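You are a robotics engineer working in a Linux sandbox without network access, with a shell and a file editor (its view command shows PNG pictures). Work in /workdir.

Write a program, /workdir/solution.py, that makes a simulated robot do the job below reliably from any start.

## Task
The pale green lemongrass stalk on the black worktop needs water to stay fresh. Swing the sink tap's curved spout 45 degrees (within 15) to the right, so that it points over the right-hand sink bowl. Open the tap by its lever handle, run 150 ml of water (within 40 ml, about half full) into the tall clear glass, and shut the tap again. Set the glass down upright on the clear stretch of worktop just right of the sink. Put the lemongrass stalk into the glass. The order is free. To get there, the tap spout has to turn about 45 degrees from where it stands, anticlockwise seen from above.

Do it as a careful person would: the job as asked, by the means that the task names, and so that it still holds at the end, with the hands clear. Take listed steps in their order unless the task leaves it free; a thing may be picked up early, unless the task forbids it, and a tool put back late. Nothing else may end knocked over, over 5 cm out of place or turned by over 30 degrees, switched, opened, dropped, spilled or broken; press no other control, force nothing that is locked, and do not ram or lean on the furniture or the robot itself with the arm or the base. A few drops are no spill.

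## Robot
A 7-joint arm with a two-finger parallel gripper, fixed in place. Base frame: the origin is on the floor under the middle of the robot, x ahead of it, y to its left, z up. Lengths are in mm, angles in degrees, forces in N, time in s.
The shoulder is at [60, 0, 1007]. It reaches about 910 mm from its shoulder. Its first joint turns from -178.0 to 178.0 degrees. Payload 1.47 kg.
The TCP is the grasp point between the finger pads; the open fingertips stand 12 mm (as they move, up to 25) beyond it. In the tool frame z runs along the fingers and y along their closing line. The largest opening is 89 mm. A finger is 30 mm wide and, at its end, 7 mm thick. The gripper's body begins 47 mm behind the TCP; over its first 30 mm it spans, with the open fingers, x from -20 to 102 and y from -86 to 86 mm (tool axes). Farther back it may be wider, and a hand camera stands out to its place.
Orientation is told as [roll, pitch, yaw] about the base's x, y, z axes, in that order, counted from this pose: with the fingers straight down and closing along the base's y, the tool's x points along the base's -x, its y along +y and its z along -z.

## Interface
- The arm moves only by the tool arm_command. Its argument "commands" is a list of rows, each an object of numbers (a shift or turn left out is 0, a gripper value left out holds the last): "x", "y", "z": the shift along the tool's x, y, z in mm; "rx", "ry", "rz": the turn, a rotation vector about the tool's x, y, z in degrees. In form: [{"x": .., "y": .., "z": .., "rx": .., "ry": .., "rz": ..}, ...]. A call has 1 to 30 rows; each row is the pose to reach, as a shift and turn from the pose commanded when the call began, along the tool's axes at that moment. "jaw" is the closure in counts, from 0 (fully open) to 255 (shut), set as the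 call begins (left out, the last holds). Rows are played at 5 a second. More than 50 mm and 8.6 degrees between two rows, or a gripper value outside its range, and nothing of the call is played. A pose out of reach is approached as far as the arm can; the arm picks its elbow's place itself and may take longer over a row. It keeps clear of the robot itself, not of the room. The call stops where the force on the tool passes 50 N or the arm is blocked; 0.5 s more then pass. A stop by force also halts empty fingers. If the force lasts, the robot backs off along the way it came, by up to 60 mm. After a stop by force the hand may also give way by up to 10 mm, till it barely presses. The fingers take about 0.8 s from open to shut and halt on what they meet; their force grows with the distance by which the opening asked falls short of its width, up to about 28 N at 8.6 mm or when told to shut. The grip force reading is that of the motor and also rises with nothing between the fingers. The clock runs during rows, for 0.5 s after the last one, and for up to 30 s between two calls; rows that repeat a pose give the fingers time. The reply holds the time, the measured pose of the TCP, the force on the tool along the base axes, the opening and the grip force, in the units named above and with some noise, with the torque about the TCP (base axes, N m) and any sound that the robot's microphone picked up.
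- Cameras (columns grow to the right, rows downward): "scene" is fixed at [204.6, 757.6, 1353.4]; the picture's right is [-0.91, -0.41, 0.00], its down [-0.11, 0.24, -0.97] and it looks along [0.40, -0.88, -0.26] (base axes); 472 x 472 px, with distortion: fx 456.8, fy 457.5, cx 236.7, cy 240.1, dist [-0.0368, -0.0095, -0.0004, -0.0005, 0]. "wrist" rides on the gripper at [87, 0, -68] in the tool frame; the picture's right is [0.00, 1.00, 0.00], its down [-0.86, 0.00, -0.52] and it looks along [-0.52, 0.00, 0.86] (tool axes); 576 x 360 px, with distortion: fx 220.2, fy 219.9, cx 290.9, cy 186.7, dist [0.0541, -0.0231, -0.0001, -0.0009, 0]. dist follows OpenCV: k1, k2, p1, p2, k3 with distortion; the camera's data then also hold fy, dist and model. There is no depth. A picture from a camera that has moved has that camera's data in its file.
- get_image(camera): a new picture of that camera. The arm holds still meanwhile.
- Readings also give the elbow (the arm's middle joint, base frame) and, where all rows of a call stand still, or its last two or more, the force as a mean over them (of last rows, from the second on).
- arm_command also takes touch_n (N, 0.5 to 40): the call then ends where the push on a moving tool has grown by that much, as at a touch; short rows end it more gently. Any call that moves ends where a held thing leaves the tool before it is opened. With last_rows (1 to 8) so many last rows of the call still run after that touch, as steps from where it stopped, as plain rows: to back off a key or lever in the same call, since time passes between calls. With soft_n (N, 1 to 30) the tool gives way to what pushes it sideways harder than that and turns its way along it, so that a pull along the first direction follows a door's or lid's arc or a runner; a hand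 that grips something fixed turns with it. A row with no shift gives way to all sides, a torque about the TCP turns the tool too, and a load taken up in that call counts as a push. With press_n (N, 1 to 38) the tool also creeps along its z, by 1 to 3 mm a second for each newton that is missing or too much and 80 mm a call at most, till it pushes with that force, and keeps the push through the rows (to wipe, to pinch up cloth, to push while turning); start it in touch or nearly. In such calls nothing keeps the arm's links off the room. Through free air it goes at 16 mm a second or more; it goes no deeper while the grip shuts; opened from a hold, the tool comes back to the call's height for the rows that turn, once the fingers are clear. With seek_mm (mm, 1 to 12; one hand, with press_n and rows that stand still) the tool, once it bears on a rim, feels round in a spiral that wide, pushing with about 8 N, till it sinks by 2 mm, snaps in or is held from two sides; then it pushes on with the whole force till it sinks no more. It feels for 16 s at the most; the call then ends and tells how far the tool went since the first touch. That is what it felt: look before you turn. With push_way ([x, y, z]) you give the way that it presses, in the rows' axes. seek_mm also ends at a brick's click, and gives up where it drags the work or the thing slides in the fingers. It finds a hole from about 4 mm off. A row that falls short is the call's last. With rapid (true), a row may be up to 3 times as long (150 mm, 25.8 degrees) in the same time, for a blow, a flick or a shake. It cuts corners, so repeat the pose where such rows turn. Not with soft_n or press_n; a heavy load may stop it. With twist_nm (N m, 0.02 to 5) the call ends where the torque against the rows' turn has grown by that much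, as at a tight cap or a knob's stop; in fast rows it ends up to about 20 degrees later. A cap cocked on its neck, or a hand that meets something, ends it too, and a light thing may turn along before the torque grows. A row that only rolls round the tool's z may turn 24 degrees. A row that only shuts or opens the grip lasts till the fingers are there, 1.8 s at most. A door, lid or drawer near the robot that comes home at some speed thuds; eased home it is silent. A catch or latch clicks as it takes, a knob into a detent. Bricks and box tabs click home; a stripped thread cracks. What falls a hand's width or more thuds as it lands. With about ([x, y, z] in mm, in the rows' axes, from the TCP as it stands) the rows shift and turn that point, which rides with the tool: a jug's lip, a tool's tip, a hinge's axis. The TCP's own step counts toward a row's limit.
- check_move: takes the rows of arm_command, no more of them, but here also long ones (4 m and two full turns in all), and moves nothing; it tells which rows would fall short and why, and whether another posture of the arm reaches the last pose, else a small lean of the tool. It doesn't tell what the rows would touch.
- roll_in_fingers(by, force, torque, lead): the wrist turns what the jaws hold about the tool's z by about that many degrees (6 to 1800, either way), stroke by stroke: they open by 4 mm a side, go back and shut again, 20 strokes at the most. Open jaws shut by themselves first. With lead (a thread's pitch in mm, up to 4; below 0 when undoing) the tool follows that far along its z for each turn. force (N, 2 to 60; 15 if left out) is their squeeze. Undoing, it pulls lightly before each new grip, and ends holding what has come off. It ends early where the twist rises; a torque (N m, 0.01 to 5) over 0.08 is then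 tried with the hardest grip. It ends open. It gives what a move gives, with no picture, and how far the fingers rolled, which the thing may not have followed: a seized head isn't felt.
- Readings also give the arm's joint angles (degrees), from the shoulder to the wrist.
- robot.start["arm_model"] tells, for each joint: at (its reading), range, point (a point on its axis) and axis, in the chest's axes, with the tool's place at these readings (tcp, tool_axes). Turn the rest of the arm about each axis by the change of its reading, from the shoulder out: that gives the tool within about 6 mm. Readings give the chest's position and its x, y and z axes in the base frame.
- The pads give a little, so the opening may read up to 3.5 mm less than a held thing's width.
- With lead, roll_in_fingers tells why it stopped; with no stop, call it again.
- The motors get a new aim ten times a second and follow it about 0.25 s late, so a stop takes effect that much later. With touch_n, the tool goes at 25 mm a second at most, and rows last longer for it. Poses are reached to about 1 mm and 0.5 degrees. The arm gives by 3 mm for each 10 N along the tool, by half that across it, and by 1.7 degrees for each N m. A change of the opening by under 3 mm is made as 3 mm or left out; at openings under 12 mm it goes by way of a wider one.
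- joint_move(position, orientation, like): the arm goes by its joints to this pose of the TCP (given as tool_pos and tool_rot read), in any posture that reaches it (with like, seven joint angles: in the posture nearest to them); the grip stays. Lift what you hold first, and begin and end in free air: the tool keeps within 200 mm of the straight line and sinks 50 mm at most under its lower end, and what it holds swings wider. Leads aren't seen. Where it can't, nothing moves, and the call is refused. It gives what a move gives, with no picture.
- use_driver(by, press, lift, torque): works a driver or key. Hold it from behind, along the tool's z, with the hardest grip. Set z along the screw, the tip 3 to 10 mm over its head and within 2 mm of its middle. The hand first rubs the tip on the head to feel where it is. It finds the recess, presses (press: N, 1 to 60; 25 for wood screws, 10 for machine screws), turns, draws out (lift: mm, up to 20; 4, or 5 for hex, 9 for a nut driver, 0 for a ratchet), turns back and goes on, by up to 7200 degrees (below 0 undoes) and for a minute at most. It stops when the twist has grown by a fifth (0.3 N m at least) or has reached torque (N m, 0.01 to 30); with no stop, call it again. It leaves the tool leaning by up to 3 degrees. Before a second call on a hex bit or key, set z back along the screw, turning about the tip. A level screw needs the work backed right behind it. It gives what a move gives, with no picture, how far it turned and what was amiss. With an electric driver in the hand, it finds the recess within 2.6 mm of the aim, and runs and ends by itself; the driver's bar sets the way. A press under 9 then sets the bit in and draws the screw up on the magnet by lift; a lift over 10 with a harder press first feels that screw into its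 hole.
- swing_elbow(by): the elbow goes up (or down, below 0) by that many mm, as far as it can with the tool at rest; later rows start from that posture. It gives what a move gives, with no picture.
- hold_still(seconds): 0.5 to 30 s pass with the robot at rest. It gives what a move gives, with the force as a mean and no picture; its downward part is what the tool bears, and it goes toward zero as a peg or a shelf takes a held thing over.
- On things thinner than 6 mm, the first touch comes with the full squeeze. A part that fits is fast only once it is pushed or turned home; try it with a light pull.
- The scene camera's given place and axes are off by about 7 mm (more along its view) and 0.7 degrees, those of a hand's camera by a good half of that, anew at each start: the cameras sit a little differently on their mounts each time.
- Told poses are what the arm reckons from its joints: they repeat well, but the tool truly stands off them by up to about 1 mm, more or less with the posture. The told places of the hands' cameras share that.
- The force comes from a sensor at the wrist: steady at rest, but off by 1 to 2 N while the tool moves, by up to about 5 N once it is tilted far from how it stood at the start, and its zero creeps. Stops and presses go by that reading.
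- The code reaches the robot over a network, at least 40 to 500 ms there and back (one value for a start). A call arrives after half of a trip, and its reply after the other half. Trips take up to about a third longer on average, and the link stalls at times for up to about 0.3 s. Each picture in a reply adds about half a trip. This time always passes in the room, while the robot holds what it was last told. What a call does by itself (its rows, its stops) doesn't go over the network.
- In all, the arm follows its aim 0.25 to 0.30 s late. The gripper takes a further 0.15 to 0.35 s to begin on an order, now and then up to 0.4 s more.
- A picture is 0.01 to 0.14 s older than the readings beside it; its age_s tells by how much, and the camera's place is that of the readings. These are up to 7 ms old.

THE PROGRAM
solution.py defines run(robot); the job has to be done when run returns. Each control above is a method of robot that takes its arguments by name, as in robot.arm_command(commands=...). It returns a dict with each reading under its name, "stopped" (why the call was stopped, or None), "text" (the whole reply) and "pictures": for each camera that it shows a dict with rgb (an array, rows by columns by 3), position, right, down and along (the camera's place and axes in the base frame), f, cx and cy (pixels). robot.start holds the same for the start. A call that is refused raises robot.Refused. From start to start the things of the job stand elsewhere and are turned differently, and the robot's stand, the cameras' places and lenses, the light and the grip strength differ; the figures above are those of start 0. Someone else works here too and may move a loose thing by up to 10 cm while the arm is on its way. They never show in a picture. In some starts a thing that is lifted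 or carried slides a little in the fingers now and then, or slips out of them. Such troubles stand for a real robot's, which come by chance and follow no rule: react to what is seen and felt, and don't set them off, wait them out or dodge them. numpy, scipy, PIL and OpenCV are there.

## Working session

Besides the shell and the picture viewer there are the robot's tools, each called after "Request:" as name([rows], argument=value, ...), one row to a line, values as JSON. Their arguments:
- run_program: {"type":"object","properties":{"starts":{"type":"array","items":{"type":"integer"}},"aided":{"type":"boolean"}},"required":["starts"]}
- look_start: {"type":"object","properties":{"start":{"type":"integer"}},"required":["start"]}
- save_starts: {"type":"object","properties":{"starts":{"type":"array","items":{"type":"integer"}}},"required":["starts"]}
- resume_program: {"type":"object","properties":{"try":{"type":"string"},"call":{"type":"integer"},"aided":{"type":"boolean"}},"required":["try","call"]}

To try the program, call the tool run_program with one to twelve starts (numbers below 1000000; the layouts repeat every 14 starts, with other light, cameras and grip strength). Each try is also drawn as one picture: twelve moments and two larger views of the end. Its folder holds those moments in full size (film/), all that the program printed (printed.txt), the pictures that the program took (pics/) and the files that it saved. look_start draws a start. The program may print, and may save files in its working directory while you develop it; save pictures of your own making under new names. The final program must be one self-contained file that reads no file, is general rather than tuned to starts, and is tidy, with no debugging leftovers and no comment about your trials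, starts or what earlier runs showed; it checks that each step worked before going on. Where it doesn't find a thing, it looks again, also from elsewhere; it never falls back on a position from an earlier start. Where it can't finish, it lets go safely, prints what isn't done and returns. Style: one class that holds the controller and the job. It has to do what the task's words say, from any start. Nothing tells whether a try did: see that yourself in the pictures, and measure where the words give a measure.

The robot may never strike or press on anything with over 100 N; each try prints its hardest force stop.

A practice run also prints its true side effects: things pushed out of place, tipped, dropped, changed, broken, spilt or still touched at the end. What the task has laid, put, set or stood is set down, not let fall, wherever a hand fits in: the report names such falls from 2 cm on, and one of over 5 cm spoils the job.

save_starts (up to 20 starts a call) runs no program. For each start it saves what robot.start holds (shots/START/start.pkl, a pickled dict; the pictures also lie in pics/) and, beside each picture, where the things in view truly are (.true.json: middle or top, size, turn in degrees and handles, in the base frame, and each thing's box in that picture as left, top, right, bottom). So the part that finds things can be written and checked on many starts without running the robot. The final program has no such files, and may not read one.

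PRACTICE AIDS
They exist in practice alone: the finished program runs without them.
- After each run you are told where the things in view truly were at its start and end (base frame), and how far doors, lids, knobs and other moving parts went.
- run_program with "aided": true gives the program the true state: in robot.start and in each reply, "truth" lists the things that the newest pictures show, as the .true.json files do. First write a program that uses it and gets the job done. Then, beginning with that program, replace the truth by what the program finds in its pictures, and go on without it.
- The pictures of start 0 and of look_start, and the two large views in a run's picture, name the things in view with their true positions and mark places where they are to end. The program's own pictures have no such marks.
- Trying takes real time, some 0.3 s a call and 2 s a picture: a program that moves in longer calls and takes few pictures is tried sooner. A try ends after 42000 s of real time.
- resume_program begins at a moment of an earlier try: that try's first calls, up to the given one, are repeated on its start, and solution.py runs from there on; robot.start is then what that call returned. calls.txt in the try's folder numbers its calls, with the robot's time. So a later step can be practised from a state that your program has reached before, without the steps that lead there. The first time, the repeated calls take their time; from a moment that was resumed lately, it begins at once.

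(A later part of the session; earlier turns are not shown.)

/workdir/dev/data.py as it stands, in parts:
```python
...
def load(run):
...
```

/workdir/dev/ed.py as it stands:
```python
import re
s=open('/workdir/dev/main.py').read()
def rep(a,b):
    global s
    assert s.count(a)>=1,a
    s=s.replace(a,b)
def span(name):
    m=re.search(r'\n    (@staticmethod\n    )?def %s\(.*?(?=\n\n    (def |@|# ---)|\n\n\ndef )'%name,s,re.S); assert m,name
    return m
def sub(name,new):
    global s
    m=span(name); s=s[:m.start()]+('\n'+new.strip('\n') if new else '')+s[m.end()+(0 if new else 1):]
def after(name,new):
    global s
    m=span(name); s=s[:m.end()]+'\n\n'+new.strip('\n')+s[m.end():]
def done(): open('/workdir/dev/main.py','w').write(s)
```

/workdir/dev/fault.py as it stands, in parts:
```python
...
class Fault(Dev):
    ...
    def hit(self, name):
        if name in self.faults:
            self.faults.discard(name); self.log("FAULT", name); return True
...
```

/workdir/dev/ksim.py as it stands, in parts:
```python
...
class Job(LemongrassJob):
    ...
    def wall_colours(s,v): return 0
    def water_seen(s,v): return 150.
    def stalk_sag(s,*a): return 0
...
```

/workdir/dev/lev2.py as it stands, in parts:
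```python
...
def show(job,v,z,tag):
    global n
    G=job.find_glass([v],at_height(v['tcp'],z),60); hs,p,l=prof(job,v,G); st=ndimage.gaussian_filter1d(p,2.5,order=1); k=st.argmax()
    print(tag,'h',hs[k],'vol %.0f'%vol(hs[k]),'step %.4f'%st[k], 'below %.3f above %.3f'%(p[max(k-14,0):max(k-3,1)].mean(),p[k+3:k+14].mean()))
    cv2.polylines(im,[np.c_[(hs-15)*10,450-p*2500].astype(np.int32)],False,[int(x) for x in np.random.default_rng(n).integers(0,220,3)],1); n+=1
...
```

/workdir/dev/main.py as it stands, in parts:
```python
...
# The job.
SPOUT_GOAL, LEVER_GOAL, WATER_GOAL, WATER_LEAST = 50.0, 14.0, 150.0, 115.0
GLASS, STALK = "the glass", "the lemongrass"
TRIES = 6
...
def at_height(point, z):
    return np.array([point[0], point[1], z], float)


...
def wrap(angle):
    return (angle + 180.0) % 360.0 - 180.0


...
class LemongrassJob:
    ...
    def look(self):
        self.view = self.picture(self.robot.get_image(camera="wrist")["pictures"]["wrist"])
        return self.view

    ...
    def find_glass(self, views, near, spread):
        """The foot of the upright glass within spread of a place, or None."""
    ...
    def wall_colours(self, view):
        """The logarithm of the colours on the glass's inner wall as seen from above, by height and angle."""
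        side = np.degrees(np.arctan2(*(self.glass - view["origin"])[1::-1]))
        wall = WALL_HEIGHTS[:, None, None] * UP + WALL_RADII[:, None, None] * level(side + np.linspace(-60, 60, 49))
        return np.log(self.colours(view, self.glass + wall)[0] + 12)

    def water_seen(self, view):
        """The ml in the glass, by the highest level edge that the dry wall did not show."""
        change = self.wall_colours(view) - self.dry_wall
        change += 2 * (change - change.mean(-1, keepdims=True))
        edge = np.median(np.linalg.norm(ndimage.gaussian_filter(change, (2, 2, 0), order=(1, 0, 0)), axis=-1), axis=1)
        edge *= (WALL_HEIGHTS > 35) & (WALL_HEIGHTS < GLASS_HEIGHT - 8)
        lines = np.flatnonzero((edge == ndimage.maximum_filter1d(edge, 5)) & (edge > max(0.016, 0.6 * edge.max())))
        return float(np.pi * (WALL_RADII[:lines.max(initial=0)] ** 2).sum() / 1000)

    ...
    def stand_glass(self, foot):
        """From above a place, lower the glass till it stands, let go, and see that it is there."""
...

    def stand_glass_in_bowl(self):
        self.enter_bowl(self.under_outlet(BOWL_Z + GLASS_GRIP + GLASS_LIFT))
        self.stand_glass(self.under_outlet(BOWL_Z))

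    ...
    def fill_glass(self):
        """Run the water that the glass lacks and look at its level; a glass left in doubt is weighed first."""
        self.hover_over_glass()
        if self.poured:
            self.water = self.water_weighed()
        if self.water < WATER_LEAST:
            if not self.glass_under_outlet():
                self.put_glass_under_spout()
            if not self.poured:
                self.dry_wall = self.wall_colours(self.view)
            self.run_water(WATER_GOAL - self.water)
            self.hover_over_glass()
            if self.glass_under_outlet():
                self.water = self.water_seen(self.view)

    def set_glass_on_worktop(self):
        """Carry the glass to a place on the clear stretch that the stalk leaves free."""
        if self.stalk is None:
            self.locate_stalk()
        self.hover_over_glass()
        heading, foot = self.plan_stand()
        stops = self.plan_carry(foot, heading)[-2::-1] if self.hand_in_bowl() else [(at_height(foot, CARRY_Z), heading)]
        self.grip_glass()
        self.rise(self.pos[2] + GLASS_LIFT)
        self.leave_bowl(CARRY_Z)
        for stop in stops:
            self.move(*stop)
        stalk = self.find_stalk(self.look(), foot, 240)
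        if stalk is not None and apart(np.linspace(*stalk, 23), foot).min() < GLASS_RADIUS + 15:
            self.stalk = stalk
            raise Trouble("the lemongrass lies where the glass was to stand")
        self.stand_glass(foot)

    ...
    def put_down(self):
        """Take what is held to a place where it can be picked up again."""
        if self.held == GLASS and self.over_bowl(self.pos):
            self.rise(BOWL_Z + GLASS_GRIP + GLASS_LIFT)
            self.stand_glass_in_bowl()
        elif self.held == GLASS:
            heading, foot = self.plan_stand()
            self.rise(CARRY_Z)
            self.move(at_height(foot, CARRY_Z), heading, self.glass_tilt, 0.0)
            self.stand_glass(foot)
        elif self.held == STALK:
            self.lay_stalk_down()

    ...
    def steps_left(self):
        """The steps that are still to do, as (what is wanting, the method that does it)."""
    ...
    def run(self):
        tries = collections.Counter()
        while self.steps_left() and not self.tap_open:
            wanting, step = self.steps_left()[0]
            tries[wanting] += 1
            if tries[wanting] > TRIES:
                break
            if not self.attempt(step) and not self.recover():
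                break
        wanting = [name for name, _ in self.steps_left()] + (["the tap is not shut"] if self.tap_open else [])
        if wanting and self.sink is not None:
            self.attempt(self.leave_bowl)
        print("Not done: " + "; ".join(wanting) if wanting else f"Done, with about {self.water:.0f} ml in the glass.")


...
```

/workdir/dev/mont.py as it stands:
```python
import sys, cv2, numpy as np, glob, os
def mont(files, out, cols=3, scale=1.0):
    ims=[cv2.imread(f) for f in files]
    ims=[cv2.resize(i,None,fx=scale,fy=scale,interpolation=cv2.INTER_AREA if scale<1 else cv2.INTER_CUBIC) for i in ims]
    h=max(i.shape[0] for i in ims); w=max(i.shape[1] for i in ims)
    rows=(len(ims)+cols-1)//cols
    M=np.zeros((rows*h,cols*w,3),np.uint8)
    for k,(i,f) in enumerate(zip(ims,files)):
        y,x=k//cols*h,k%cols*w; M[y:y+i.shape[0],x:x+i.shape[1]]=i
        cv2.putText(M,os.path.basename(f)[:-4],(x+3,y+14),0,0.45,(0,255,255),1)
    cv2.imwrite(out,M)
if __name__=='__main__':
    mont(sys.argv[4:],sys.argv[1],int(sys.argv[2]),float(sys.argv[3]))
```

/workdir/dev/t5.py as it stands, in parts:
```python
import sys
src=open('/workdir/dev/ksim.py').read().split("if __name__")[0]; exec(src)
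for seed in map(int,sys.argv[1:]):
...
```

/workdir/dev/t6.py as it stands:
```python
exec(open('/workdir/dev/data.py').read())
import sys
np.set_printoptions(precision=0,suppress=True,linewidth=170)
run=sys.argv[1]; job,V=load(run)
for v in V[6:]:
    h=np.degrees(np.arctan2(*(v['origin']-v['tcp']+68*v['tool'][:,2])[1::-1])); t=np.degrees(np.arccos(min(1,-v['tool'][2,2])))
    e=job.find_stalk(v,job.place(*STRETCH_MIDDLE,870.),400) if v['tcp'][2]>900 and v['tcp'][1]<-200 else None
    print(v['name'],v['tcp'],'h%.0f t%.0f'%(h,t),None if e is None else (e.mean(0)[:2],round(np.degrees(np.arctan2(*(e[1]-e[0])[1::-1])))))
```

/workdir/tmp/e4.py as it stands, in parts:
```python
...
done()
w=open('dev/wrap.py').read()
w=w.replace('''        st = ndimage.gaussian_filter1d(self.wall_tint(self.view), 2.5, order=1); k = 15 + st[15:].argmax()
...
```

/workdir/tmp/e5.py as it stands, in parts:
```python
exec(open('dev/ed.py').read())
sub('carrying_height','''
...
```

Request:
run_program(starts=[136,137,138,139,140,141,142,143,144,145,146,147])

```text
start 136: the program ran to its end; ended at 221 s after 100 calls; force stops 0; side effects: none; picture: runs/026_start136/film.png
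truly, at the start (base frame, mm): tap spout middle [732.0, 212.0, 1142.0], turned to 0.0 degrees (shut 0.0, open 60.0); tall glass middle [536.0, -426.0, 933.0], turned -138.0 degrees; worktop beside the sink top [500.0, -520.0, 870.0], turned -90.0 degrees; lemongrass stalk middle [363.0, -639.0, 877.0], turned 172.0 degrees
truly, at the end (base frame, mm): tap spout middle [759.0, 153.0, 1142.0], turned to 49.4 degrees (shut 0.0, open 60.0); tall glass middle [499.0, -521.0, 933.0], turned -147.0 degrees; worktop beside the sink top [500.0, -520.0, 870.0], turned -90.0 degrees; lemongrass stalk middle [511.0, -539.0, 987.0], turned -54.0 degrees; soap dispenser pump middle [753.0, -451.0, 1028.0], slid to -0.0 (shut 0.0, open 13.0); red colander middle [500.0, -830.0, 943.0], turned -90.0 degrees; pink basin middle [500.0, -830.0, 926.0], turned -90.0 degrees; soap dispenser middle [750.0, -460.0, 938.0], turned -110.0 degrees; utensil holder middle [780.0, -760.0, 970.0], turned -90.0 degrees; round board middle [885.0, -520.0, 1004.0], turned -90.0 degrees
truly, parts that move: tap spout turns from 0 (shut) to 60 (open) degrees: 0 at the start, 0 to 49.6 on the way, 49.4 at the end; soap dispenser pump slides from 0 (shut) to 13 (open) mm: -0 at the start, -0 to -0 on the way, -0 at the end; tap lever turns from 0 (shut) to 40 (open) degrees: 0 at the start, 0 to 15.6 on the way, 0.1 at the end; basin cupboard right door turns from 0 (shut) to 100 (open) degrees: 0 at the start, 0 to 0 on the way, 0 at the end
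Done, with about 152 ml in the glass.

start 137: the program ran to its end; ended at 227 s after 99 calls; force stops 0; side effects: none; picture: runs/026_start137/film.png
truly, at the start (base frame, mm): tap spout middle [732.0, 212.0, 1142.0], turned to 0.0 degrees (shut 0.0, open 60.0); tall glass middle [662.0, -395.0, 933.0], turned -1.0 degrees; worktop beside the sink top [500.0, -520.0, 870.0], turned -90.0 degrees; lemongrass stalk middle [425.0, -576.0, 877.0], turned 10.0 degrees
truly, at the end (base frame, mm): tap spout middle [759.0, 153.0, 1142.0], turned to 49.0 degrees (shut 0.0, open 60.0); tall glass middle [566.0, -446.0, 933.0], turned -10.0 degrees; worktop beside the sink top [500.0, -520.0, 870.0], turned -90.0 degrees; lemongrass stalk middle [579.0, -463.0, 987.0], turned -55.0 degrees; soap dispenser pump middle [753.0, -451.0, 1028.0], slid to -0.0 (shut 0.0, open 13.0); red colander middle [500.0, -830.0, 943.0], turned -90.0 degrees; pink basin middle [500.0, -830.0, 926.0], turned -90.0 degrees; soap dispenser middle [750.0, -460.0, 938.0], turned -110.0 degrees; utensil holder middle [780.0, -760.0, 970.0], turned -90.0 degrees; round board middle [885.0, -520.0, 1004.0], turned -90.0 degrees
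truly, parts that move: tap spout turns from 0 (shut) to 60 (open) degrees: 0 at the start, 0 to 49 on the way, 49 at the end; soap dispenser pump slides from 0 (shut) to 13 (open) mm: -0 at the start, -0 to -0 on the way, -0 at the end; tap lever turns from 0 (shut) to 40 (open) degrees: 0 at the start, 0 to 14.7 on the way, 0 at the end
Done, with about 167 ml in the glass.

start 138: the program ran to its end; ended at 249 s after 101 calls; force stops 0; side effects: none; picture: runs/026_start138/film.png
truly, at the start (base frame, mm): tap spout middle [682.0, 212.0, 1142.0], turned to 0.0 degrees (shut 0.0, open 60.0); tall glass middle [594.0, -554.0, 933.0], turned -7.0 degrees; worktop beside the sink top [450.0, -520.0, 870.0], turned -90.0 degrees; lemongrass stalk middle [402.0, -574.0, 877.0], turned 31.0 degrees
truly, at the end (base frame, mm): tap spout middle [709.0, 153.0, 1142.0], turned to 48.6 degrees (shut 0.0, open 60.0); tall glass middle [549.0, -593.0, 933.0], turned -28.0 degrees; worktop beside the sink top [450.0, -520.0, 870.0], turned -90.0 degrees; lemongrass stalk middle [562.0, -609.0, 987.0], turned -50.0 degrees; soap dispenser pump middle [703.0, -451.0, 1028.0], slid to -0.0 (shut 0.0, open 13.0); red colander middle [450.0, -830.0, 943.0], turned -90.0 degrees; pink basin middle [450.0, -830.0, 926.0], turned -90.0 degrees; soap dispenser middle [700.0, -460.0, 938.0], turned -110.0 degrees; utensil holder middle [730.0, -760.0, 970.0], turned -90.0 degrees; round board middle [835.0, -520.0, 1004.0], turned -90.0 degrees
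truly, parts that move: tap spout turns from 0 (shut) to 60 (open) degrees: 0 at the start, -0.4 to 48.7 on the way, 48.6 at the end; tap lever turns from 0 (shut) to 40 (open) degrees: 0 at the start, 0 to 14.9 on the way, 0.1 at the end; soap dispenser pump slides from 0 (shut) to 13 (open) mm: -0 at the start, -0 to -0 on the way, -0 at the end
Done, with about 152 ml in the glass.

start 139: the program ran to its end; ended at 240 s after 101 calls; force stops 0; side effects: none; picture: runs/026_start139/film.png
truly, at the start (base frame, mm): tap spout middle [732.0, 262.0, 1142.0], turned to 0.0 degrees (shut 0.0, open 60.0); tall glass middle [566.0, -563.0, 933.0], turned 79.0 degrees; worktop beside the sink top [500.0, -470.0, 870.0], turned -90.0 degrees; lemongrass stalk middle [478.0, -353.0, 878.0], turned -56.0 degrees
truly, at the end (base frame, mm): tap spout middle [759.0, 203.0, 1142.0], turned to 48.8 degrees (shut 0.0, open 60.0); tall glass middle [469.0, -527.0, 933.0], turned 75.0 degrees; worktop beside the sink top [500.0, -470.0, 870.0], turned -90.0 degrees; lemongrass stalk middle [479.0, -546.0, 987.0], turned -60.0 degrees; soap dispenser pump middle [753.0, -401.0, 1028.0], slid to -0.0 (shut 0.0, open 13.0); red colander middle [500.0, -780.0, 943.0], turned -90.0 degrees; pink basin middle [500.0, -780.0, 926.0], turned -90.0 degrees; soap dispenser middle [750.0, -410.0, 938.0], turned -110.0 degrees; utensil holder middle [780.0, -710.0, 970.0], turned -90.0 degrees; round board middle [885.0, -470.0, 1004.0], turned -90.0 degrees
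truly, parts that move: tap spout turns from 0 (shut) to 60 (open) degrees: 0 at the start, -0.5 to 48.8 on the way, 48.8 at the end; soap dispenser pump slides from 0 (shut) to 13 (open) mm: -0 at the start, -0 to -0 on the way, -0 at the end; tap lever turns from 0 (shut) to 40 (open) degrees: 0 at the start, 0 to 15 on the way, 0 at the end
Done, with about 146 ml in the glass.

start 140: the program ran to its end; ended at 235 s after 100 calls; force stops 0; side effects: none; picture: runs/026_start140/film.png
truly, at the start (base frame, mm): tap spout middle [732.0, 262.0, 1142.0], turned to 0.0 degrees (shut 0.0, open 60.0); tall glass middle [577.0, -453.0, 933.0], turned 16.0 degrees; worktop beside the sink top [500.0, -470.0, 870.0], turned -90.0 degrees; lemongrass stalk middle [335.0, -392.0, 877.0], turned 79.0 degrees
truly, at the end (base frame, mm): tap spout middle [759.0, 203.0, 1142.0], turned to 48.8 degrees (shut 0.0, open 60.0); tall glass middle [499.0, -470.0, 933.0], turned 20.0 degrees; worktop beside the sink top [500.0, -470.0, 870.0], turned -90.0 degrees; lemongrass stalk middle [513.0, -485.0, 987.0], turned -48.0 degrees; soap dispenser pump middle [753.0, -401.0, 1028.0], slid to -0.0 (shut 0.0, open 13.0); red colander middle [500.0, -780.0, 943.0], turned -90.0 degrees; pink basin middle [500.0, -780.0, 926.0], turned -90.0 degrees; soap dispenser middle [750.0, -410.0, 938.0], turned -110.0 degrees; utensil holder middle [780.0, -710.0, 970.0], turned -90.0 degrees; round board middle [885.0, -470.0, 1004.0], turned -90.0 degrees
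truly, parts that move: tap spout turns from 0 (shut) to 60 (open) degrees: 0 at the start, -0.5 to 48.8 on the way, 48.8 at the end; soap dispenser pump slides from 0 (shut) to 13 (open) mm: -0 at the start, -0 to -0 on the way, -0 at the end; tap lever turns from 0 (shut) to 40 (open) degrees: 0 at the start, 0 to 15.3 on the way, 0.1 at the end
Done, with about 173 ml in the glass.

start 141: the program ran to its end; ended at 259 s after 124 calls; force stops 0; side effects: none; picture: runs/026_start141/film.png
truly, at the start (base frame, mm): tap spout middle [732.0, 212.0, 1142.0], turned to 0.0 degrees (shut 0.0, open 60.0); tall glass middle [529.0, -558.0, 933.0], turned -143.0 degrees; worktop beside the sink top [500.0, -520.0, 870.0], turned -90.0 degrees; lemongrass stalk middle [355.0, -410.0, 877.0], turned 98.0 degrees
truly, at the end (base frame, mm): tap spout middle [759.0, 153.0, 1142.0], turned to 48.8 degrees (shut 0.0, open 60.0); tall glass middle [500.0, -519.0, 933.0], turned -118.0 degrees; worktop beside the sink top [500.0, -520.0, 870.0], turned -90.0 degrees; lemongrass stalk middle [514.0, -533.0, 987.0], turned 130.0 degrees; soap dispenser pump middle [753.0, -451.0, 1028.0], slid to -0.0 (shut 0.0, open 13.0); red colander middle [500.0, -830.0, 943.0], turned -90.0 degrees; pink basin middle [500.0, -830.0, 926.0], turned -90.0 degrees; soap dispenser middle [750.0, -460.0, 938.0], turned -110.0 degrees; utensil holder middle [780.0, -760.0, 970.0], turned -90.0 degrees; round board middle [885.0, -520.0, 1004.0], turned -90.0 degrees
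truly, parts that move: tap spout turns from 0 (shut) to 60 (open) degrees: 0 at the start, -0.2 to 48.9 on the way, 48.8 at the end; soap dispenser pump slides from 0 (shut) to 13 (open) mm: -0 at the start, -0 to -0 on the way, -0 at the end; tap lever turns from 0 (shut) to 40 (open) degrees: 0 at the start, 0 to 14.7 on the way, 0 at the end
place_stalk: the lemongrass slipped out of the fingers
Done, with about 158 ml in the glass.

start 142: the program ran to its end; ended at 234 s after 105 calls; force stops 0; side effects: none; picture: runs/026_start142/film.png
truly, at the start (base frame, mm): tap spout middle [782.0, 212.0, 1142.0], turned to 0.0 degrees (shut 0.0, open 60.0); tall glass middle [598.0, -375.0, 933.0], turned 33.0 degrees; worktop beside the sink top [550.0, -520.0, 870.0], turned -90.0 degrees; lemongrass stalk middle [393.0, -469.0, 877.0], turned 66.0 degrees
truly, at the end (base frame, mm): tap spout middle [809.0, 153.0, 1142.0], turned to 49.3 degrees (shut 0.0, open 60.0); tall glass middle [552.0, -521.0, 933.0], turned 22.0 degrees; worktop beside the sink top [550.0, -520.0, 870.0], turned -90.0 degrees; lemongrass stalk middle [566.0, -536.0, 987.0], turned -47.0 degrees; soap dispenser pump middle [803.0, -451.0, 1028.0], slid to -0.0 (shut 0.0, open 13.0); red colander middle [550.0, -830.0, 943.0], turned -90.0 degrees; pink basin middle [550.0, -830.0, 926.0], turned -90.0 degrees; soap dispenser middle [800.0, -460.0, 938.0], turned -110.0 degrees; utensil holder middle [830.0, -760.0, 970.0], turned -90.0 degrees; round board middle [935.0, -520.0, 1004.0], turned -90.0 degrees
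truly, parts that move: tap spout turns from 0 (shut) to 60 (open) degrees: 0 at the start, 0 to 49.3 on the way, 49.3 at the end; soap dispenser pump slides from 0 (shut) to 13 (open) mm: -0 at the start, -0 to -0 on the way, -0 at the end; tap lever turns from 0 (shut) to 40 (open) degrees: 0 at the start, 0 to 15.2 on the way, 0.2 at the end
Done, with about 146 ml in the glass.

start 143: the program ran to its end; ended at 219 s after 101 calls; force stops 0; side effects: none; picture: runs/026_start143/film.png
truly, at the start (base frame, mm): tap spout middle [732.0, 212.0, 1142.0], turned to 0.0 degrees (shut 0.0, open 60.0); tall glass middle [650.0, -381.0, 933.0], turned 54.0 degrees; worktop beside the sink top [500.0, -520.0, 870.0], turned -90.0 degrees; lemongrass stalk middle [447.0, -543.0, 877.0], turned 107.0 degrees
truly, at the end (base frame, mm): tap spout middle [759.0, 153.0, 1142.0], turned to 49.5 degrees (shut 0.0, open 60.0); tall glass middle [566.0, -521.0, 933.0], turned 32.0 degrees; worktop beside the sink top [500.0, -520.0, 870.0], turned -90.0 degrees; lemongrass stalk middle [577.0, -540.0, 987.0], turned -52.0 degrees; soap dispenser pump middle [753.0, -451.0, 1028.0], slid to -0.0 (shut 0.0, open 13.0); red colander middle [500.0, -830.0, 943.0], turned -90.0 degrees; pink basin middle [500.0, -830.0, 926.0], turned -90.0 degrees; soap dispenser middle [750.0, -460.0, 938.0], turned -110.0 degrees; utensil holder middle [780.0, -760.0, 970.0], turned -90.0 degrees; round board middle [885.0, -520.0, 1004.0], turned -90.0 degrees
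truly, parts that move: tap spout turns from 0 (shut) to 60 (open) degrees: 0 at the start, 0 to 49.5 on the way, 49.5 at the end; soap dispenser pump slides from 0 (shut) to 13 (open) mm: -0 at the start, -0 to -0 on the way, -0 at the end; tap lever turns from 0 (shut) to 40 (open) degrees: 0 at the start, 0 to 15.3 on the way, 0.4 at the end
Done, with about 178 ml in the glass.

start 144: the program ran to its end; ended at 260 s after 112 calls; force stops 0; side effects: none; picture: runs/026_start144/film.png
truly, at the start (base frame, mm): tap spout middle [732.0, 312.0, 1142.0], turned to 0.0 degrees (shut 0.0, open 60.0); tall glass middle [620.0, -521.0, 933.0], turned 12.0 degrees; worktop beside the sink top [500.0, -420.0, 870.0], turned -90.0 degrees; lemongrass stalk middle [359.0, -322.0, 877.0], turned -128.0 degrees
truly, at the end (base frame, mm): tap spout middle [760.0, 252.0, 1142.0], turned to 49.6 degrees (shut 0.0, open 60.0); tall glass middle [502.0, -424.0, 933.0], turned 24.0 degrees; worktop beside the sink top [500.0, -420.0, 870.0], turned -90.0 degrees; lemongrass stalk middle [516.0, -438.0, 987.0], turned -44.0 degrees; soap dispenser pump middle [753.0, -351.0, 1028.0], slid to -0.0 (shut 0.0, open 13.0); red colander middle [495.0, -726.0, 943.0], turned -95.0 degrees; pink basin middle [495.0, -726.0, 926.0], turned -95.0 degrees; soap dispenser middle [750.0, -360.0, 938.0], turned -110.0 degrees; utensil holder middle [780.0, -660.0, 970.0], turned -90.0 degrees; round board middle [885.0, -420.0, 1004.0], turned -90.0 degrees
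truly, parts that move: tap spout turns from 0 (shut) to 60 (open) degrees: 0 at the start, -0.1 to 49.6 on the way, 49.6 at the end; soap dispenser pump slides from 0 (shut) to 13 (open) mm: -0 at the start, -0 to -0 on the way, -0 at the end; tap lever turns from 0 (shut) to 40 (open) degrees: 0 at the start, 0 to 15 on the way, 0.2 at the end
fill_glass: the fingers met the glass's rim
Done, with about 173 ml in the glass.

start 145: the program ran to its end; ended at 292 s after 117 calls; force stops 0; side effects: none; picture: runs/026_start145/film.png
truly, at the start (base frame, mm): tap spout middle [732.0, 212.0, 1142.0], turned to 0.0 degrees (shut 0.0, open 60.0); tall glass middle [352.0, -625.0, 933.0], turned 19.0 degrees; worktop beside the sink top [500.0, -520.0, 870.0], turned -90.0 degrees; lemongrass stalk middle [518.0, -537.0, 877.0], turned -169.0 degrees
truly, at the end (base frame, mm): tap spout middle [759.0, 153.0, 1142.0], turned to 49.0 degrees (shut 0.0, open 60.0); tall glass middle [564.0, -596.0, 933.0], turned 29.0 degrees; worktop beside the sink top [500.0, -520.0, 870.0], turned -90.0 degrees; lemongrass stalk middle [574.0, -615.0, 987.0], turned -56.0 degrees; soap dispenser pump middle [753.0, -451.0, 1028.0], slid to -0.0 (shut 0.0, open 13.0); red colander middle [500.0, -830.0, 943.0], turned -90.0 degrees; pink basin middle [500.0, -830.0, 926.0], turned -90.0 degrees; soap dispenser middle [750.0, -460.0, 938.0], turned -110.0 degrees; utensil holder middle [780.0, -760.0, 970.0], turned -90.0 degrees; round board middle [885.0, -520.0, 1004.0], turned -90.0 degrees
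truly, parts that move: tap spout turns from 0 (shut) to 60 (open) degrees: 0 at the start, -0.1 to 49 on the way, 49 at the end; soap dispenser pump slides from 0 (shut) to 13 (open) mm: -0 at the start, -0 to -0 on the way, -0 at the end; tap lever turns from 0 (shut) to 40 (open) degrees: 0 at the start, 0 to 15.6 on the way, 0.3 at the end
place_stalk: the lemongrass slipped out of the fingers
Done, with about 175 ml in the glass.

start 146: the program ran to its end; ended at 219 s after 100 calls; force stops 0; side effects: none; picture: runs/026_start146/film.png
truly, at the start (base frame, mm): tap spout middle [732.0, 312.0, 1142.0], turned to 0.0 degrees (shut 0.0, open 60.0); tall glass middle [651.0, -507.0, 933.0], turned 40.0 degrees; worktop beside the sink top [500.0, -420.0, 870.0], turned -90.0 degrees; lemongrass stalk middle [440.0, -446.0, 877.0], turned 155.0 degrees
truly, at the end (base frame, mm): tap spout middle [759.0, 253.0, 1142.0], turned to 48.9 degrees (shut 0.0, open 60.0); tall glass middle [532.0, -392.0, 933.0], turned 27.0 degrees; worktop beside the sink top [500.0, -420.0, 870.0], turned -90.0 degrees; lemongrass stalk middle [548.0, -405.0, 987.0], turned -40.0 degrees; soap dispenser pump middle [753.0, -351.0, 1028.0], slid to -0.0 (shut 0.0, open 13.0); red colander middle [500.0, -730.0, 943.0], turned -90.0 degrees; pink basin middle [500.0, -730.0, 926.0], turned -90.0 degrees; soap dispenser middle [750.0, -360.0, 938.0], turned -110.0 degrees; utensil holder middle [780.0, -660.0, 970.0], turned -90.0 degrees; round board middle [885.0, -420.0, 1004.0], turned -90.0 degrees
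truly, parts that move: tap spout turns from 0 (shut) to 60 (open) degrees: 0 at the start, -0.6 to 49 on the way, 48.9 at the end; soap dispenser pump slides from 0 (shut) to 13 (open) mm: -0 at the start, -0 to -0 on the way, -0 at the end; tap lever turns from 0 (shut) to 40 (open) degrees: 0 at the start, 0 to 15.4 on the way, 0 at the end
Done, with about 178 ml in the glass.

start 147: the program ran to its end; ended at 219 s after 99 calls; force stops 0; side effects: none; picture: runs/026_start147/film.png
truly, at the start (base frame, mm): tap spout middle [782.0, 262.0, 1142.0], turned to 0.0 degrees (shut 0.0, open 60.0); tall glass middle [619.0, -337.0, 933.0], turned 129.0 degrees; worktop beside the sink top [550.0, -470.0, 870.0], turned -90.0 degrees; lemongrass stalk middle [413.0, -445.0, 877.0], turned 8.0 degrees
truly, at the end (base frame, mm): tap spout middle [809.0, 203.0, 1142.0], turned to 49.1 degrees (shut 0.0, open 60.0); tall glass middle [551.0, -519.0, 933.0], turned 113.0 degrees; worktop beside the sink top [550.0, -470.0, 870.0], turned -90.0 degrees; lemongrass stalk middle [567.0, -534.0, 989.0], turned -46.0 degrees; soap dispenser pump middle [803.0, -401.0, 1028.0], slid to -0.0 (shut 0.0, open 13.0); red colander middle [550.0, -780.0, 943.0], turned -90.0 degrees; pink basin middle [550.0, -780.0, 926.0], turned -90.0 degrees; soap dispenser middle [800.0, -410.0, 938.0], turned -110.0 degrees; utensil holder middle [830.0, -710.0, 970.0], turned -90.0 degrees; round board middle [935.0, -470.0, 1004.0], turned -90.0 degrees
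truly, parts that move: tap spout turns from 0 (shut) to 60 (open) degrees: 0 at the start, -0.4 to 49.1 on the way, 49.1 at the end; soap dispenser pump slides from 0 (shut) to 13 (open) mm: -0 at the start, -0 to -0 on the way, -0 at the end; tap lever turns from 0 (shut) to 40 (open) degrees: 0 at the start, 0 to 15.5 on the way, 0 at the end
Done, with about 254 ml in the glass.
```

```bash
cd /workdir; cmp solution.py dev/main_v6.py && echo same; python3 dev/t8.py 026; for s in 144 147; do echo == $s; python3 dev/t6.py runs/026_start$s; done
```

```text
same
runs/026_start136 092 161
runs/026_start137 091 149
runs/026_start138 098 152
runs/026_start139 097 124
runs/026_start140 093 149
runs/026_start141 099 152
runs/026_start142 099 155
runs/026_start143 093 167
runs/026_start144 108 155
runs/026_start145 095 158
runs/026_start146 091 149
runs/026_start147 091 167
== 144
029 [ 621. -520. 1045.] h-59 t40 None
034 [ 629. -591. 1045.] h-46 t40 None
036 [ 629. -592. 1021.] h-46 t40 None
041 [ 629. -592. 1046.] h-46 t40 None
044 [ 629. -592. 1020.] h-46 t40 None
063 [682. 159. 875.] h52 t40 None
087 [682. 158. 875.] h52 t30 None
089 [681. 157. 876.] h52 t30 None
092 [682. 157. 850.] h52 t30 None
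103 [ 501. -420. 1023.] h-44 t30 None
108 [ 501. -419. 1045.] h-44 t30 None
113 [ 335. -354.  988.] h-128 t0 (array([ 361., -320.]), -128)
126 [ 485. -309. 1157.] h-36 t40 (array([ 349., -212.]), 144)
139 [ 481. -287. 1201.] h-30 t38 None
142 [ 511. -486. 1201.] h-40 t38 None
== 147
028 [ 620. -336. 1045.] h-31 t30 None
031 [ 620. -337. 1020.] h-31 t30 None
046 [732. 108. 875.] h52 t30 None
070 [733. 108. 874.] h52 t30 None
072 [732. 106. 875.] h52 t30 None
074 [733. 107. 849.] h52 t30 None
086 [ 553. -519. 1022.] h-47 t30 None
091 [ 552. -518. 1045.] h-47 t30 (array([ 415., -443.]), 8)
096 [ 455. -437.  988.] h8 t0 (array([ 412., -444.]), 8)
109 [ 541. -404. 1156.] h-41 t40 None
123 [ 532. -336. 1200.] h-30 t38 None
125 [ 563. -536. 1201.] h-40 t38 None
```

View /workdir/tmp/m.png

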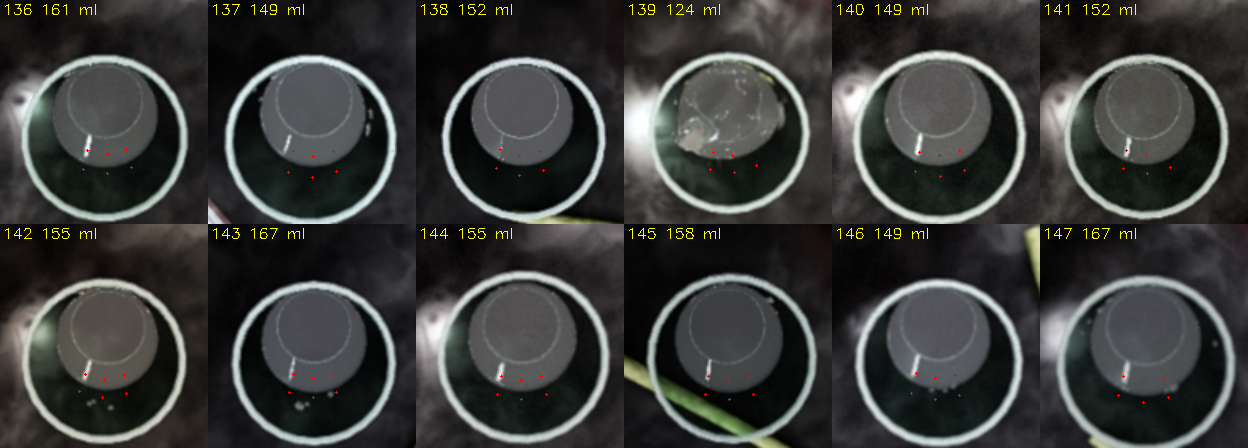

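```bash
cd /workdir && python3 dev/t13.py 026; python3 dev/t6.py runs/026_start139 | tail -7; ls runs/026_start139/pics | grep wrist.png | tr '\n' ' '; python3 dev/mont.py tmp/m.png 2 1.0 runs/026_start139/pics/092_wrist.png runs/026_start139/pics/097_wrist.png runs/026_start147/pics/046_wrist.png runs/026_start147/pics/070_wrist.png runs/026_start144/pics/036_wrist.png runs/026_start144/pics/044_wrist.png
```

```text
026_start136 rim ahead -1 down 4 (0.82) floor ahead -6 (0.41) stood ahead 0
026_start137 rim ahead -1 down 11 (0.74) floor ahead -8 (0.45) stood ahead -0
026_start138 rim ahead -1 down 3 (0.82) floor ahead -6 (0.60) stood ahead -0
026_start139 rim ahead -2 down 8 (0.98) floor ahead 1 (0.52) stood ahead 4
026_start140 rim ahead -0 down 3 (0.66) floor ahead -5 (0.56) stood ahead 0
026_start141 rim ahead -1 down -1 (0.99) floor ahead -4 (0.51) stood ahead 0
026_start142 rim ahead 1 down -0 (1.00) floor ahead -3 (0.54) stood ahead 2
026_start143 rim ahead 0 down 2 (0.87) floor ahead -5 (0.57) stood ahead 1
026_start144 rim ahead -4 down 10 (0.97) floor ahead -2 (0.57) stood ahead 4
026_start145 rim ahead -1 down 3 (1.00) floor ahead -5 (0.39) stood ahead 0
026_start146 rim ahead -1 down 3 (0.71) floor ahead -6 (0.59) stood ahead -2
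026_start147 rim ahead -1 down 2 (0.66) floor ahead -6 (0.38) stood ahead -0
080 [680. 108. 850.] h52 t30 None
092 [ 467. -520. 1022.] h-52 t30 None
097 [ 466. -520. 1045.] h-52 t30 None
102 [ 502. -389.  987.] h-57 t0 (array([ 477., -352.]), -56)
114 [ 466. -411. 1156.] h-45 t40 None
129 [ 480. -338. 1200.] h-30 t38 None
131 [ 510. -537. 1200.] h-40 t38 None
000_wrist.png 002_wrist.png 006_wrist.png 009_wrist.png 011_wrist.png 014_wrist.png 030_wrist.png 033_wrist.png 051_wrist.png 076_wrist.png 078_wrist.png 080_wrist.png 092_wrist.png 097_wrist.png 102_wrist.png 114_wrist.png 129_wrist.png 131_wrist.png 
```

View /workdir/tmp/m.png

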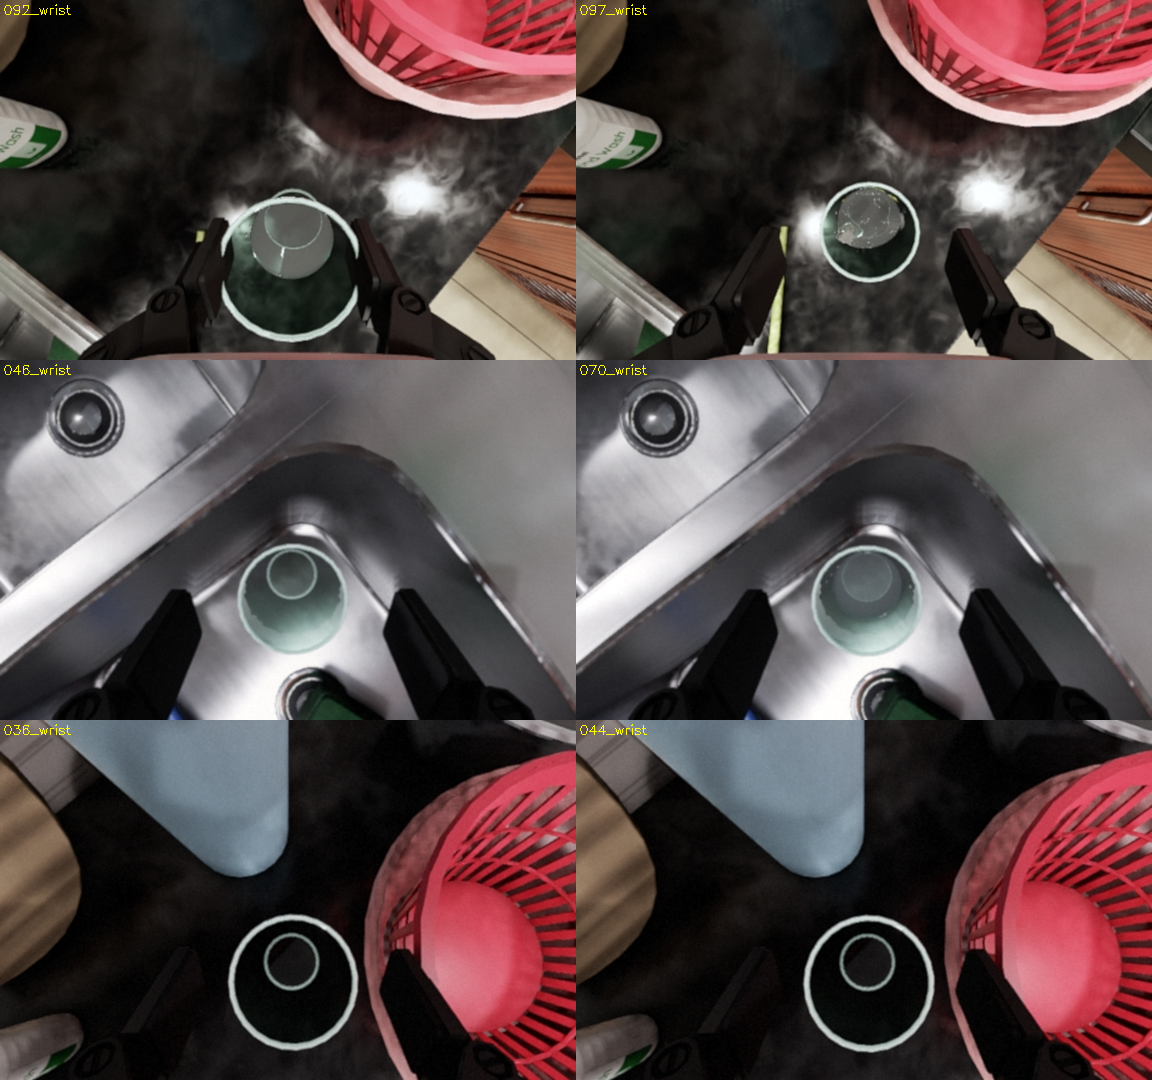

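```bash
cd /workdir && python3 - <<'E'
exec(open('dev/ed.py').read())
rep('''    def water_seen(self, view):
        """The ml in the glass, by the highest level edge that the dry wall did not show."""
        change = self.wall_colours(view) - self.dry_wall
''','''    def water_seen(self, view, dry_wall=0.0):
        """The ml in the glass, by the highest level edge on its wall that the dry wall did not show."""
        change = self.wall_colours(view) - dry_wall
''')
rep("self.water = self.water_seen(self.view)","self.water = self.water_seen(self.view, self.dry_wall)")
done()
E
cat > dev/t14.py <<'E'
exec(open('/workdir/dev/data.py').read())
import sys
out=[];dry=[]
for run in sorted(sum([glob.glob(f'runs/{a}_start*') for a in sys.argv[1:]],[])):
    job,V=load(run); tilt=lambda v:np.degrees(np.arccos(min(1,-v['tool'][2,2])))
    low=[j for j,u in enumerate(V) if u['tcp'][2]<880]
    hov=[(k,g) for k,v in enumerate(V) if k>5 and 1030<v['tcp'][2]<1060 and 25<tilt(v)<55 for g in [job.find_glass([v],at_height(v['tcp'],870),30)] if g is not None]
    if not low or not hov: continue
    k,job.glass=hov[0]; dry.append(round(job.water_seen(V[k])))
    k,job.glass=hov[-1]
    if k>low[-1]: out.append((run[-3:],round(job.water_seen(V[k]))))
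print(out); print('empty',dry)
E
python3 dev/t14.py 022 023 025 026
```

```text
[('100', 149), ('101', 152), ('102', 149), ('103', 146), ('104', 158), ('105', 141), ('106', 143), ('107', 141), ('108', 149), ('109', 155), ('110', 164), ('111', 158), ('112', 152), ('113', 158), ('115', 155), ('117', 161), ('118', 149), ('119', 143), ('120', 158), ('121', 158), ('123', 167), ('124', 158), ('125', 152), ('126', 143), ('127', 158), ('128', 155), ('129', 149), ('130', 155), ('131', 146), ('132', 146), ('133', 167), ('134', 155), ('135', 146), ('136', 161), ('137', 149), ('138', 152), ('139', 124), ('140', 149), ('141', 152), ('142', 155), ('143', 167), ('144', 155), ('145', 158), ('146', 149), ('147', 167)]
empty [291, 291, 56, 288, 291, 281, 291, 281, 291, 291, 56, 267, 291, 247, 284, 291, 56, 274, 291, 261, 291, 56, 291, 291, 291, 291, 238, 284, 56, 291, 56, 291, 291, 291, 264, 291, 291, 281, 261, 291, 291, 56, 291, 66, 291, 274]
```

```bash
cd /workdir && python3 - <<'E'
exec(open('dev/ed.py').read())
rep("SPOUT_GOAL, LEVER_GOAL, WATER_GOAL, WATER_LEAST = 50.0, 14.0, 150.0, 115.0\n","SPOUT_GOAL, LEVER_GOAL = 50.0, 14.0\nWATER_GOAL, WATER_LEAST, WATER_MOST = 150.0, 115.0, 185.0\n")
after("stand_glass_in_bowl",'''
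    def stand_glass_on_worktop(self, foot):
        """Stand the glass on the worktop and read its level again, against the black; a doubtful one counts as none."""
        self.stand_glass(foot)
        for _ in range(3 if self.water else 0):
            self.water = self.water_seen(self.view)
            if WATER_LEAST <= self.water <= WATER_MOST:
                return
            self.water = 0.0
            self.reading = self.robot.hold_still(seconds=4.0)
            self.look()
''')
rep('''was to stand")
        self.stand_glass(foot)''','''was to stand")
        self.stand_glass_on_worktop(foot)''')
rep('''self.glass_tilt, 0.0)
            self.stand_glass(foot)''','''self.glass_tilt, 0.0)
            self.stand_glass_on_worktop(foot)''')
rep('''        wanting = [name for name, _ in self.steps_left()] + (["the tap is not shut"] if self.tap_open else [])
''','''        faults = {"the tap is not shut": self.tap_open, "the glass holds too much water": self.water > WATER_MOST}
        wanting = [name for name, _ in self.steps_left()] + [name for name, found in faults.items() if found]
''')
done()
k=open('dev/ksim.py').read().replace("def water_seen(s,v)","def water_seen(s,*v)"); open('dev/ksim.py','w').write(k)
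k=open('dev/wrap.py').read().replace("def water_seen(self, view):\n        w = super().water_seen(view)","def water_seen(self, *view):\n        w = super().water_seen(*view)"); open('dev/wrap.py','w').write(k)
E
awk 'length>120' dev/main.py; cat dev/fault.py
```

```text
# ---- fault injection
GL = {0:(577,-453),1:(529,-558),2:(598,-375),3:(650,-381),4:(620,-521),5:(352,-625),6:(651,-507),7:(619,-337),8:(450,-417),9:(471,-415),10:(536,-426),11:(662,-395),12:(594,-554),13:(566,-563)}
PLAN = {3:{"short","here"}, 10:{"blind"}, 4:{"blind","carry","here"}}
class Fault(Dev):
    faults = set()
    def hit(self, name):
        if name in self.faults:
            self.faults.discard(name); self.log("FAULT", name); return True
    def enter_bowl(self, pos):
        if self.held and not self.hand_in_bowl() and self.hit("carry"): raise Trouble("injected")
        super().enter_bowl(pos)
    def leave_bowl(self, z=1000.0):
        if self.held and self.water and "full" not in self.faults and self.hit("bowlslip"):
            self.move(self.pos - 25 * UP, step=10.0); self.set_jaws(76.0); self.set_jaws(76.0); self.move(self.pos + 60 * UP); self.set_jaws(55.0)
        super().leave_bowl(z)
        if self.held and self.water and self.hit("full"): raise Trouble("injected")
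    def stand_glass(self, foot):
        if not self.water and self.over_bowl(foot) and self.hit("bowlslip0"):
            self.move(foot + (GLASS_GRIP + 35) * UP + 30 * level(230.), step=10.0); self.move(self.pos - 28 * UP, step=10.0); self.set_jaws(76.0); self.set_jaws(76.0); self.move(self.pos + 60 * UP); self.set_jaws(55.0)
        if self.water and not self.over_bowl(foot) and self.hit("stand"): raise Trouble("injected")
        super().stand_glass(foot)
    def run_water(self, amount):
        super().run_water(85.0 if self.hit("short") else amount)
    def water_seen(self, view):
        w = super().water_seen(view); return 0.0 if self.hit("blind") else w
    def put_down(self):
        if "here" in self.faults: raise Trouble("injected")
        super().put_down()
    def put_down_here(self):
        self.hit("here"); super().put_down_here()
    def look_at_glass(self):
        if self.held == STALK and "here" in self.faults: raise Trouble("injected")
        if self.held == STALK and self.hit("stalk1"): raise Trouble("injected")
        return super().look_at_glass()
    def move(self, *a, **k):
        if self.held == STALK and k.get("touch") == 1.5 and self.hit("stalk2"): raise Trouble("injected")
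        return super().move(*a, **k)
    def plan_glass_grip(self, foot, tilts):
        return super().plan_glass_grip(foot, [50.0] if len(tilts) > 1 and "tilt50" in self.faults else tilts)
    def stalk_grips(self):
        g = super().stalk_grips()
        return [x for x in g if abs(x["angles"][2]) == 14] if "lean14" in self.faults else g
def run(robot):
    job = Fault(robot); job.truth(robot.start)
    c = [t["centre"] for t in robot.start["truth"] if t["name"] == "tall glass"][0]
    job.faults = set(PLAN[min(GL, key=lambda i: apart(np.array(GL[i]), np.array(c[:2])))])
    try: job.run()
    except Exception as e:
        import traceback; job.log(traceback.format_exc()); print("FAILED", repr(e))
    print("left", job.faults, "water %.0f top %.0f poured %.0f depth %.1f" % (job.water, getattr(job, "top", -1), job.poured, getattr(job, "depth", 99)), "t", job.reading["t"])
```

```bash
cd /workdir && python3 - <<'E'
k=open('dev/fault.py').read()
import re
k=re.sub(r'PLAN = .*','PLAN = {3:{"blindtop"}, 10:{"short","fooled"}, 4:{"over"}}',k)
k=k.replace('85.0 if self.hit("short") else amount','85.0 if self.hit("short") else 220.0 if self.hit("over") else amount')
k=k.replace('''    def water_seen(self, view):
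        w = super().water_seen(view); return 0.0 if self.hit("blind") else w
''','''    def water_seen(self, *view):
        w = super().water_seen(*view); print("seen %.0f" % w)
        if len(view) == 1 and "blindtop" in self.faults: return 0.0
        return 0.0 if self.hit("blind") else 150.0 if self.hit("fooled") else w
''')
open('dev/fault.py','w').write(k)
E
cat dev/main.py dev/wrap.py dev/fault.py > solution.py && python3 -c "import solution"
```

```text
(no output)
```

Request:
run_program(starts=[3,10,4], aided=true)

```text
start 3: the program ran to its end; ended at 315 s after 138 calls; force stops 0; side effects: none; picture: runs/027_start3/film.png
truly, at the start (base frame, mm): tap spout middle [732.0, 212.0, 1142.0], turned to 0.0 degrees (shut 0.0, open 60.0); tall glass middle [650.0, -381.0, 933.0], turned 54.0 degrees; worktop beside the sink top [500.0, -520.0, 870.0], turned -90.0 degrees; lemongrass stalk middle [447.0, -543.0, 877.0], turned 107.0 degrees
truly, at the end (base frame, mm): tap spout middle [759.0, 153.0, 1142.0], turned to 48.9 degrees (shut 0.0, open 60.0); tall glass middle [565.0, -521.0, 933.0], turned 58.0 degrees; worktop beside the sink top [500.0, -520.0, 870.0], turned -90.0 degrees; lemongrass stalk middle [582.0, -533.0, 987.0], turned -42.0 degrees; soap dispenser pump middle [753.0, -451.0, 1028.0], slid to -0.0 (shut 0.0, open 13.0); red colander middle [500.0, -830.0, 943.0], turned -90.0 degrees; pink basin middle [500.0, -830.0, 926.0], turned -90.0 degrees; soap dispenser middle [750.0, -460.0, 938.0], turned -110.0 degrees; utensil holder middle [780.0, -760.0, 970.0], turned -90.0 degrees; round board middle [885.0, -520.0, 1004.0], turned -90.0 degrees
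truly, parts that move: tap spout turns from 0 (shut) to 60 (open) degrees: 0 at the start, -0.1 to 49 on the way, 48.9 at the end; soap dispenser pump slides from 0 (shut) to 13 (open) mm: -0 at the start, -0 to -0 on the way, -0 at the end; tap lever turns from 0 (shut) to 40 (open) degrees: 0 at the start, 0 to 15.2 on the way, 0.2 at the end
seen 149
seen 155
seen 155
seen 155
weighed 143
Done, with about 143 ml in the glass.
left {'blindtop'} water 143 top 155 poured 145 depth 99.0 t 314.2

start 10: the program ran to its end; ended at 410 s after 179 calls; force stops 0; side effects: none; picture: runs/027_start10/film.png
truly, at the start (base frame, mm): tap spout middle [732.0, 212.0, 1142.0], turned to 0.0 degrees (shut 0.0, open 60.0); tall glass middle [536.0, -426.0, 933.0], turned -138.0 degrees; worktop beside the sink top [500.0, -520.0, 870.0], turned -90.0 degrees; lemongrass stalk middle [363.0, -639.0, 877.0], turned 172.0 degrees
truly, at the end (base frame, mm): tap spout middle [758.0, 154.0, 1142.0], turned to 48.4 degrees (shut 0.0, open 60.0); tall glass middle [500.0, -518.0, 933.0], turned -147.0 degrees; worktop beside the sink top [500.0, -520.0, 870.0], turned -90.0 degrees; lemongrass stalk middle [512.0, -536.0, 987.0], turned -57.0 degrees; soap dispenser pump middle [753.0, -451.0, 1028.0], slid to -0.0 (shut 0.0, open 13.0); red colander middle [500.0, -830.0, 943.0], turned -90.0 degrees; pink basin middle [500.0, -830.0, 926.0], turned -90.0 degrees; soap dispenser middle [750.0, -460.0, 938.0], turned -110.0 degrees; utensil holder middle [780.0, -760.0, 970.0], turned -90.0 degrees; round board middle [885.0, -520.0, 1004.0], turned -90.0 degrees
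truly, parts that move: tap spout turns from 0 (shut) to 60 (open) degrees: 0 at the start, -0.4 to 48.4 on the way, 48.4 at the end; soap dispenser pump slides from 0 (shut) to 13 (open) mm: -0 at the start, -0 to -0 on the way, -0 at the end; tap lever turns from 0 (shut) to 40 (open) degrees: 0 at the start, 0 to 15.4 on the way, 0.2 at the end; basin cupboard right door turns from 0 (shut) to 100 (open) degrees: 0 at the start, 0 to 0 on the way, 0 at the end
seen 81
seen 81
seen 81
seen 84
weighed 80
seen 155
seen 155
Done, with about 155 ml in the glass.
left set() water 155 top 155 poured 157 depth 99.0 t 409.3

start 4: the program ran to its end; ended at 288 s after 139 calls; force stops 0; side effects: none; picture: runs/027_start4/film.png
truly, at the start (base frame, mm): tap spout middle [732.0, 312.0, 1142.0], turned to 0.0 degrees (shut 0.0, open 60.0); tall glass middle [620.0, -521.0, 933.0], turned 12.0 degrees; worktop beside the sink top [500.0, -420.0, 870.0], turned -90.0 degrees; lemongrass stalk middle [359.0, -322.0, 877.0], turned -128.0 degrees
truly, at the end (base frame, mm): tap spout middle [759.0, 253.0, 1142.0], turned to 49.3 degrees (shut 0.0, open 60.0); tall glass middle [500.0, -418.0, 933.0], turned 25.0 degrees; worktop beside the sink top [500.0, -420.0, 870.0], turned -90.0 degrees; lemongrass stalk middle [514.0, -432.0, 987.0], turned -46.0 degrees; soap dispenser pump middle [753.0, -351.0, 1028.0], slid to -0.0 (shut 0.0, open 13.0); red colander middle [500.0, -730.0, 943.0], turned -90.0 degrees; pink basin middle [500.0, -730.0, 926.0], turned -90.0 degrees; soap dispenser middle [750.0, -360.0, 938.0], turned -110.0 degrees; utensil holder middle [780.0, -660.0, 970.0], turned -90.0 degrees; round board middle [885.0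, -420.0, 1004.0], turned -90.0 degrees
truly, parts that move: tap spout turns from 0 (shut) to 60 (open) degrees: 0 at the start, -0.2 to 49.3 on the way, 49.3 at the end; soap dispenser pump slides from 0 (shut) to 13 (open) mm: -0 at the start, -0 to -0 on the way, -0 at the end; tap lever turns from 0 (shut) to 40 (open) degrees: 0 at the start, 0 to 15 on the way, 0.2 at the end
seen 251
seen 231
seen 231
seen 231
weighed 213
Not done: the glass holds too much water
left set() water 213 top 231 poured 221 depth 99.0 t 287.9
```

```bash
cd /workdir && cp dev/main.py dev/main_v7.py && cp dev/main.py solution.py && python3 -c "import solution" && grep -c "truth\|open(" solution.py; python3 -m pyflakes solution.py 2>/dev/null
```

```text
0
```

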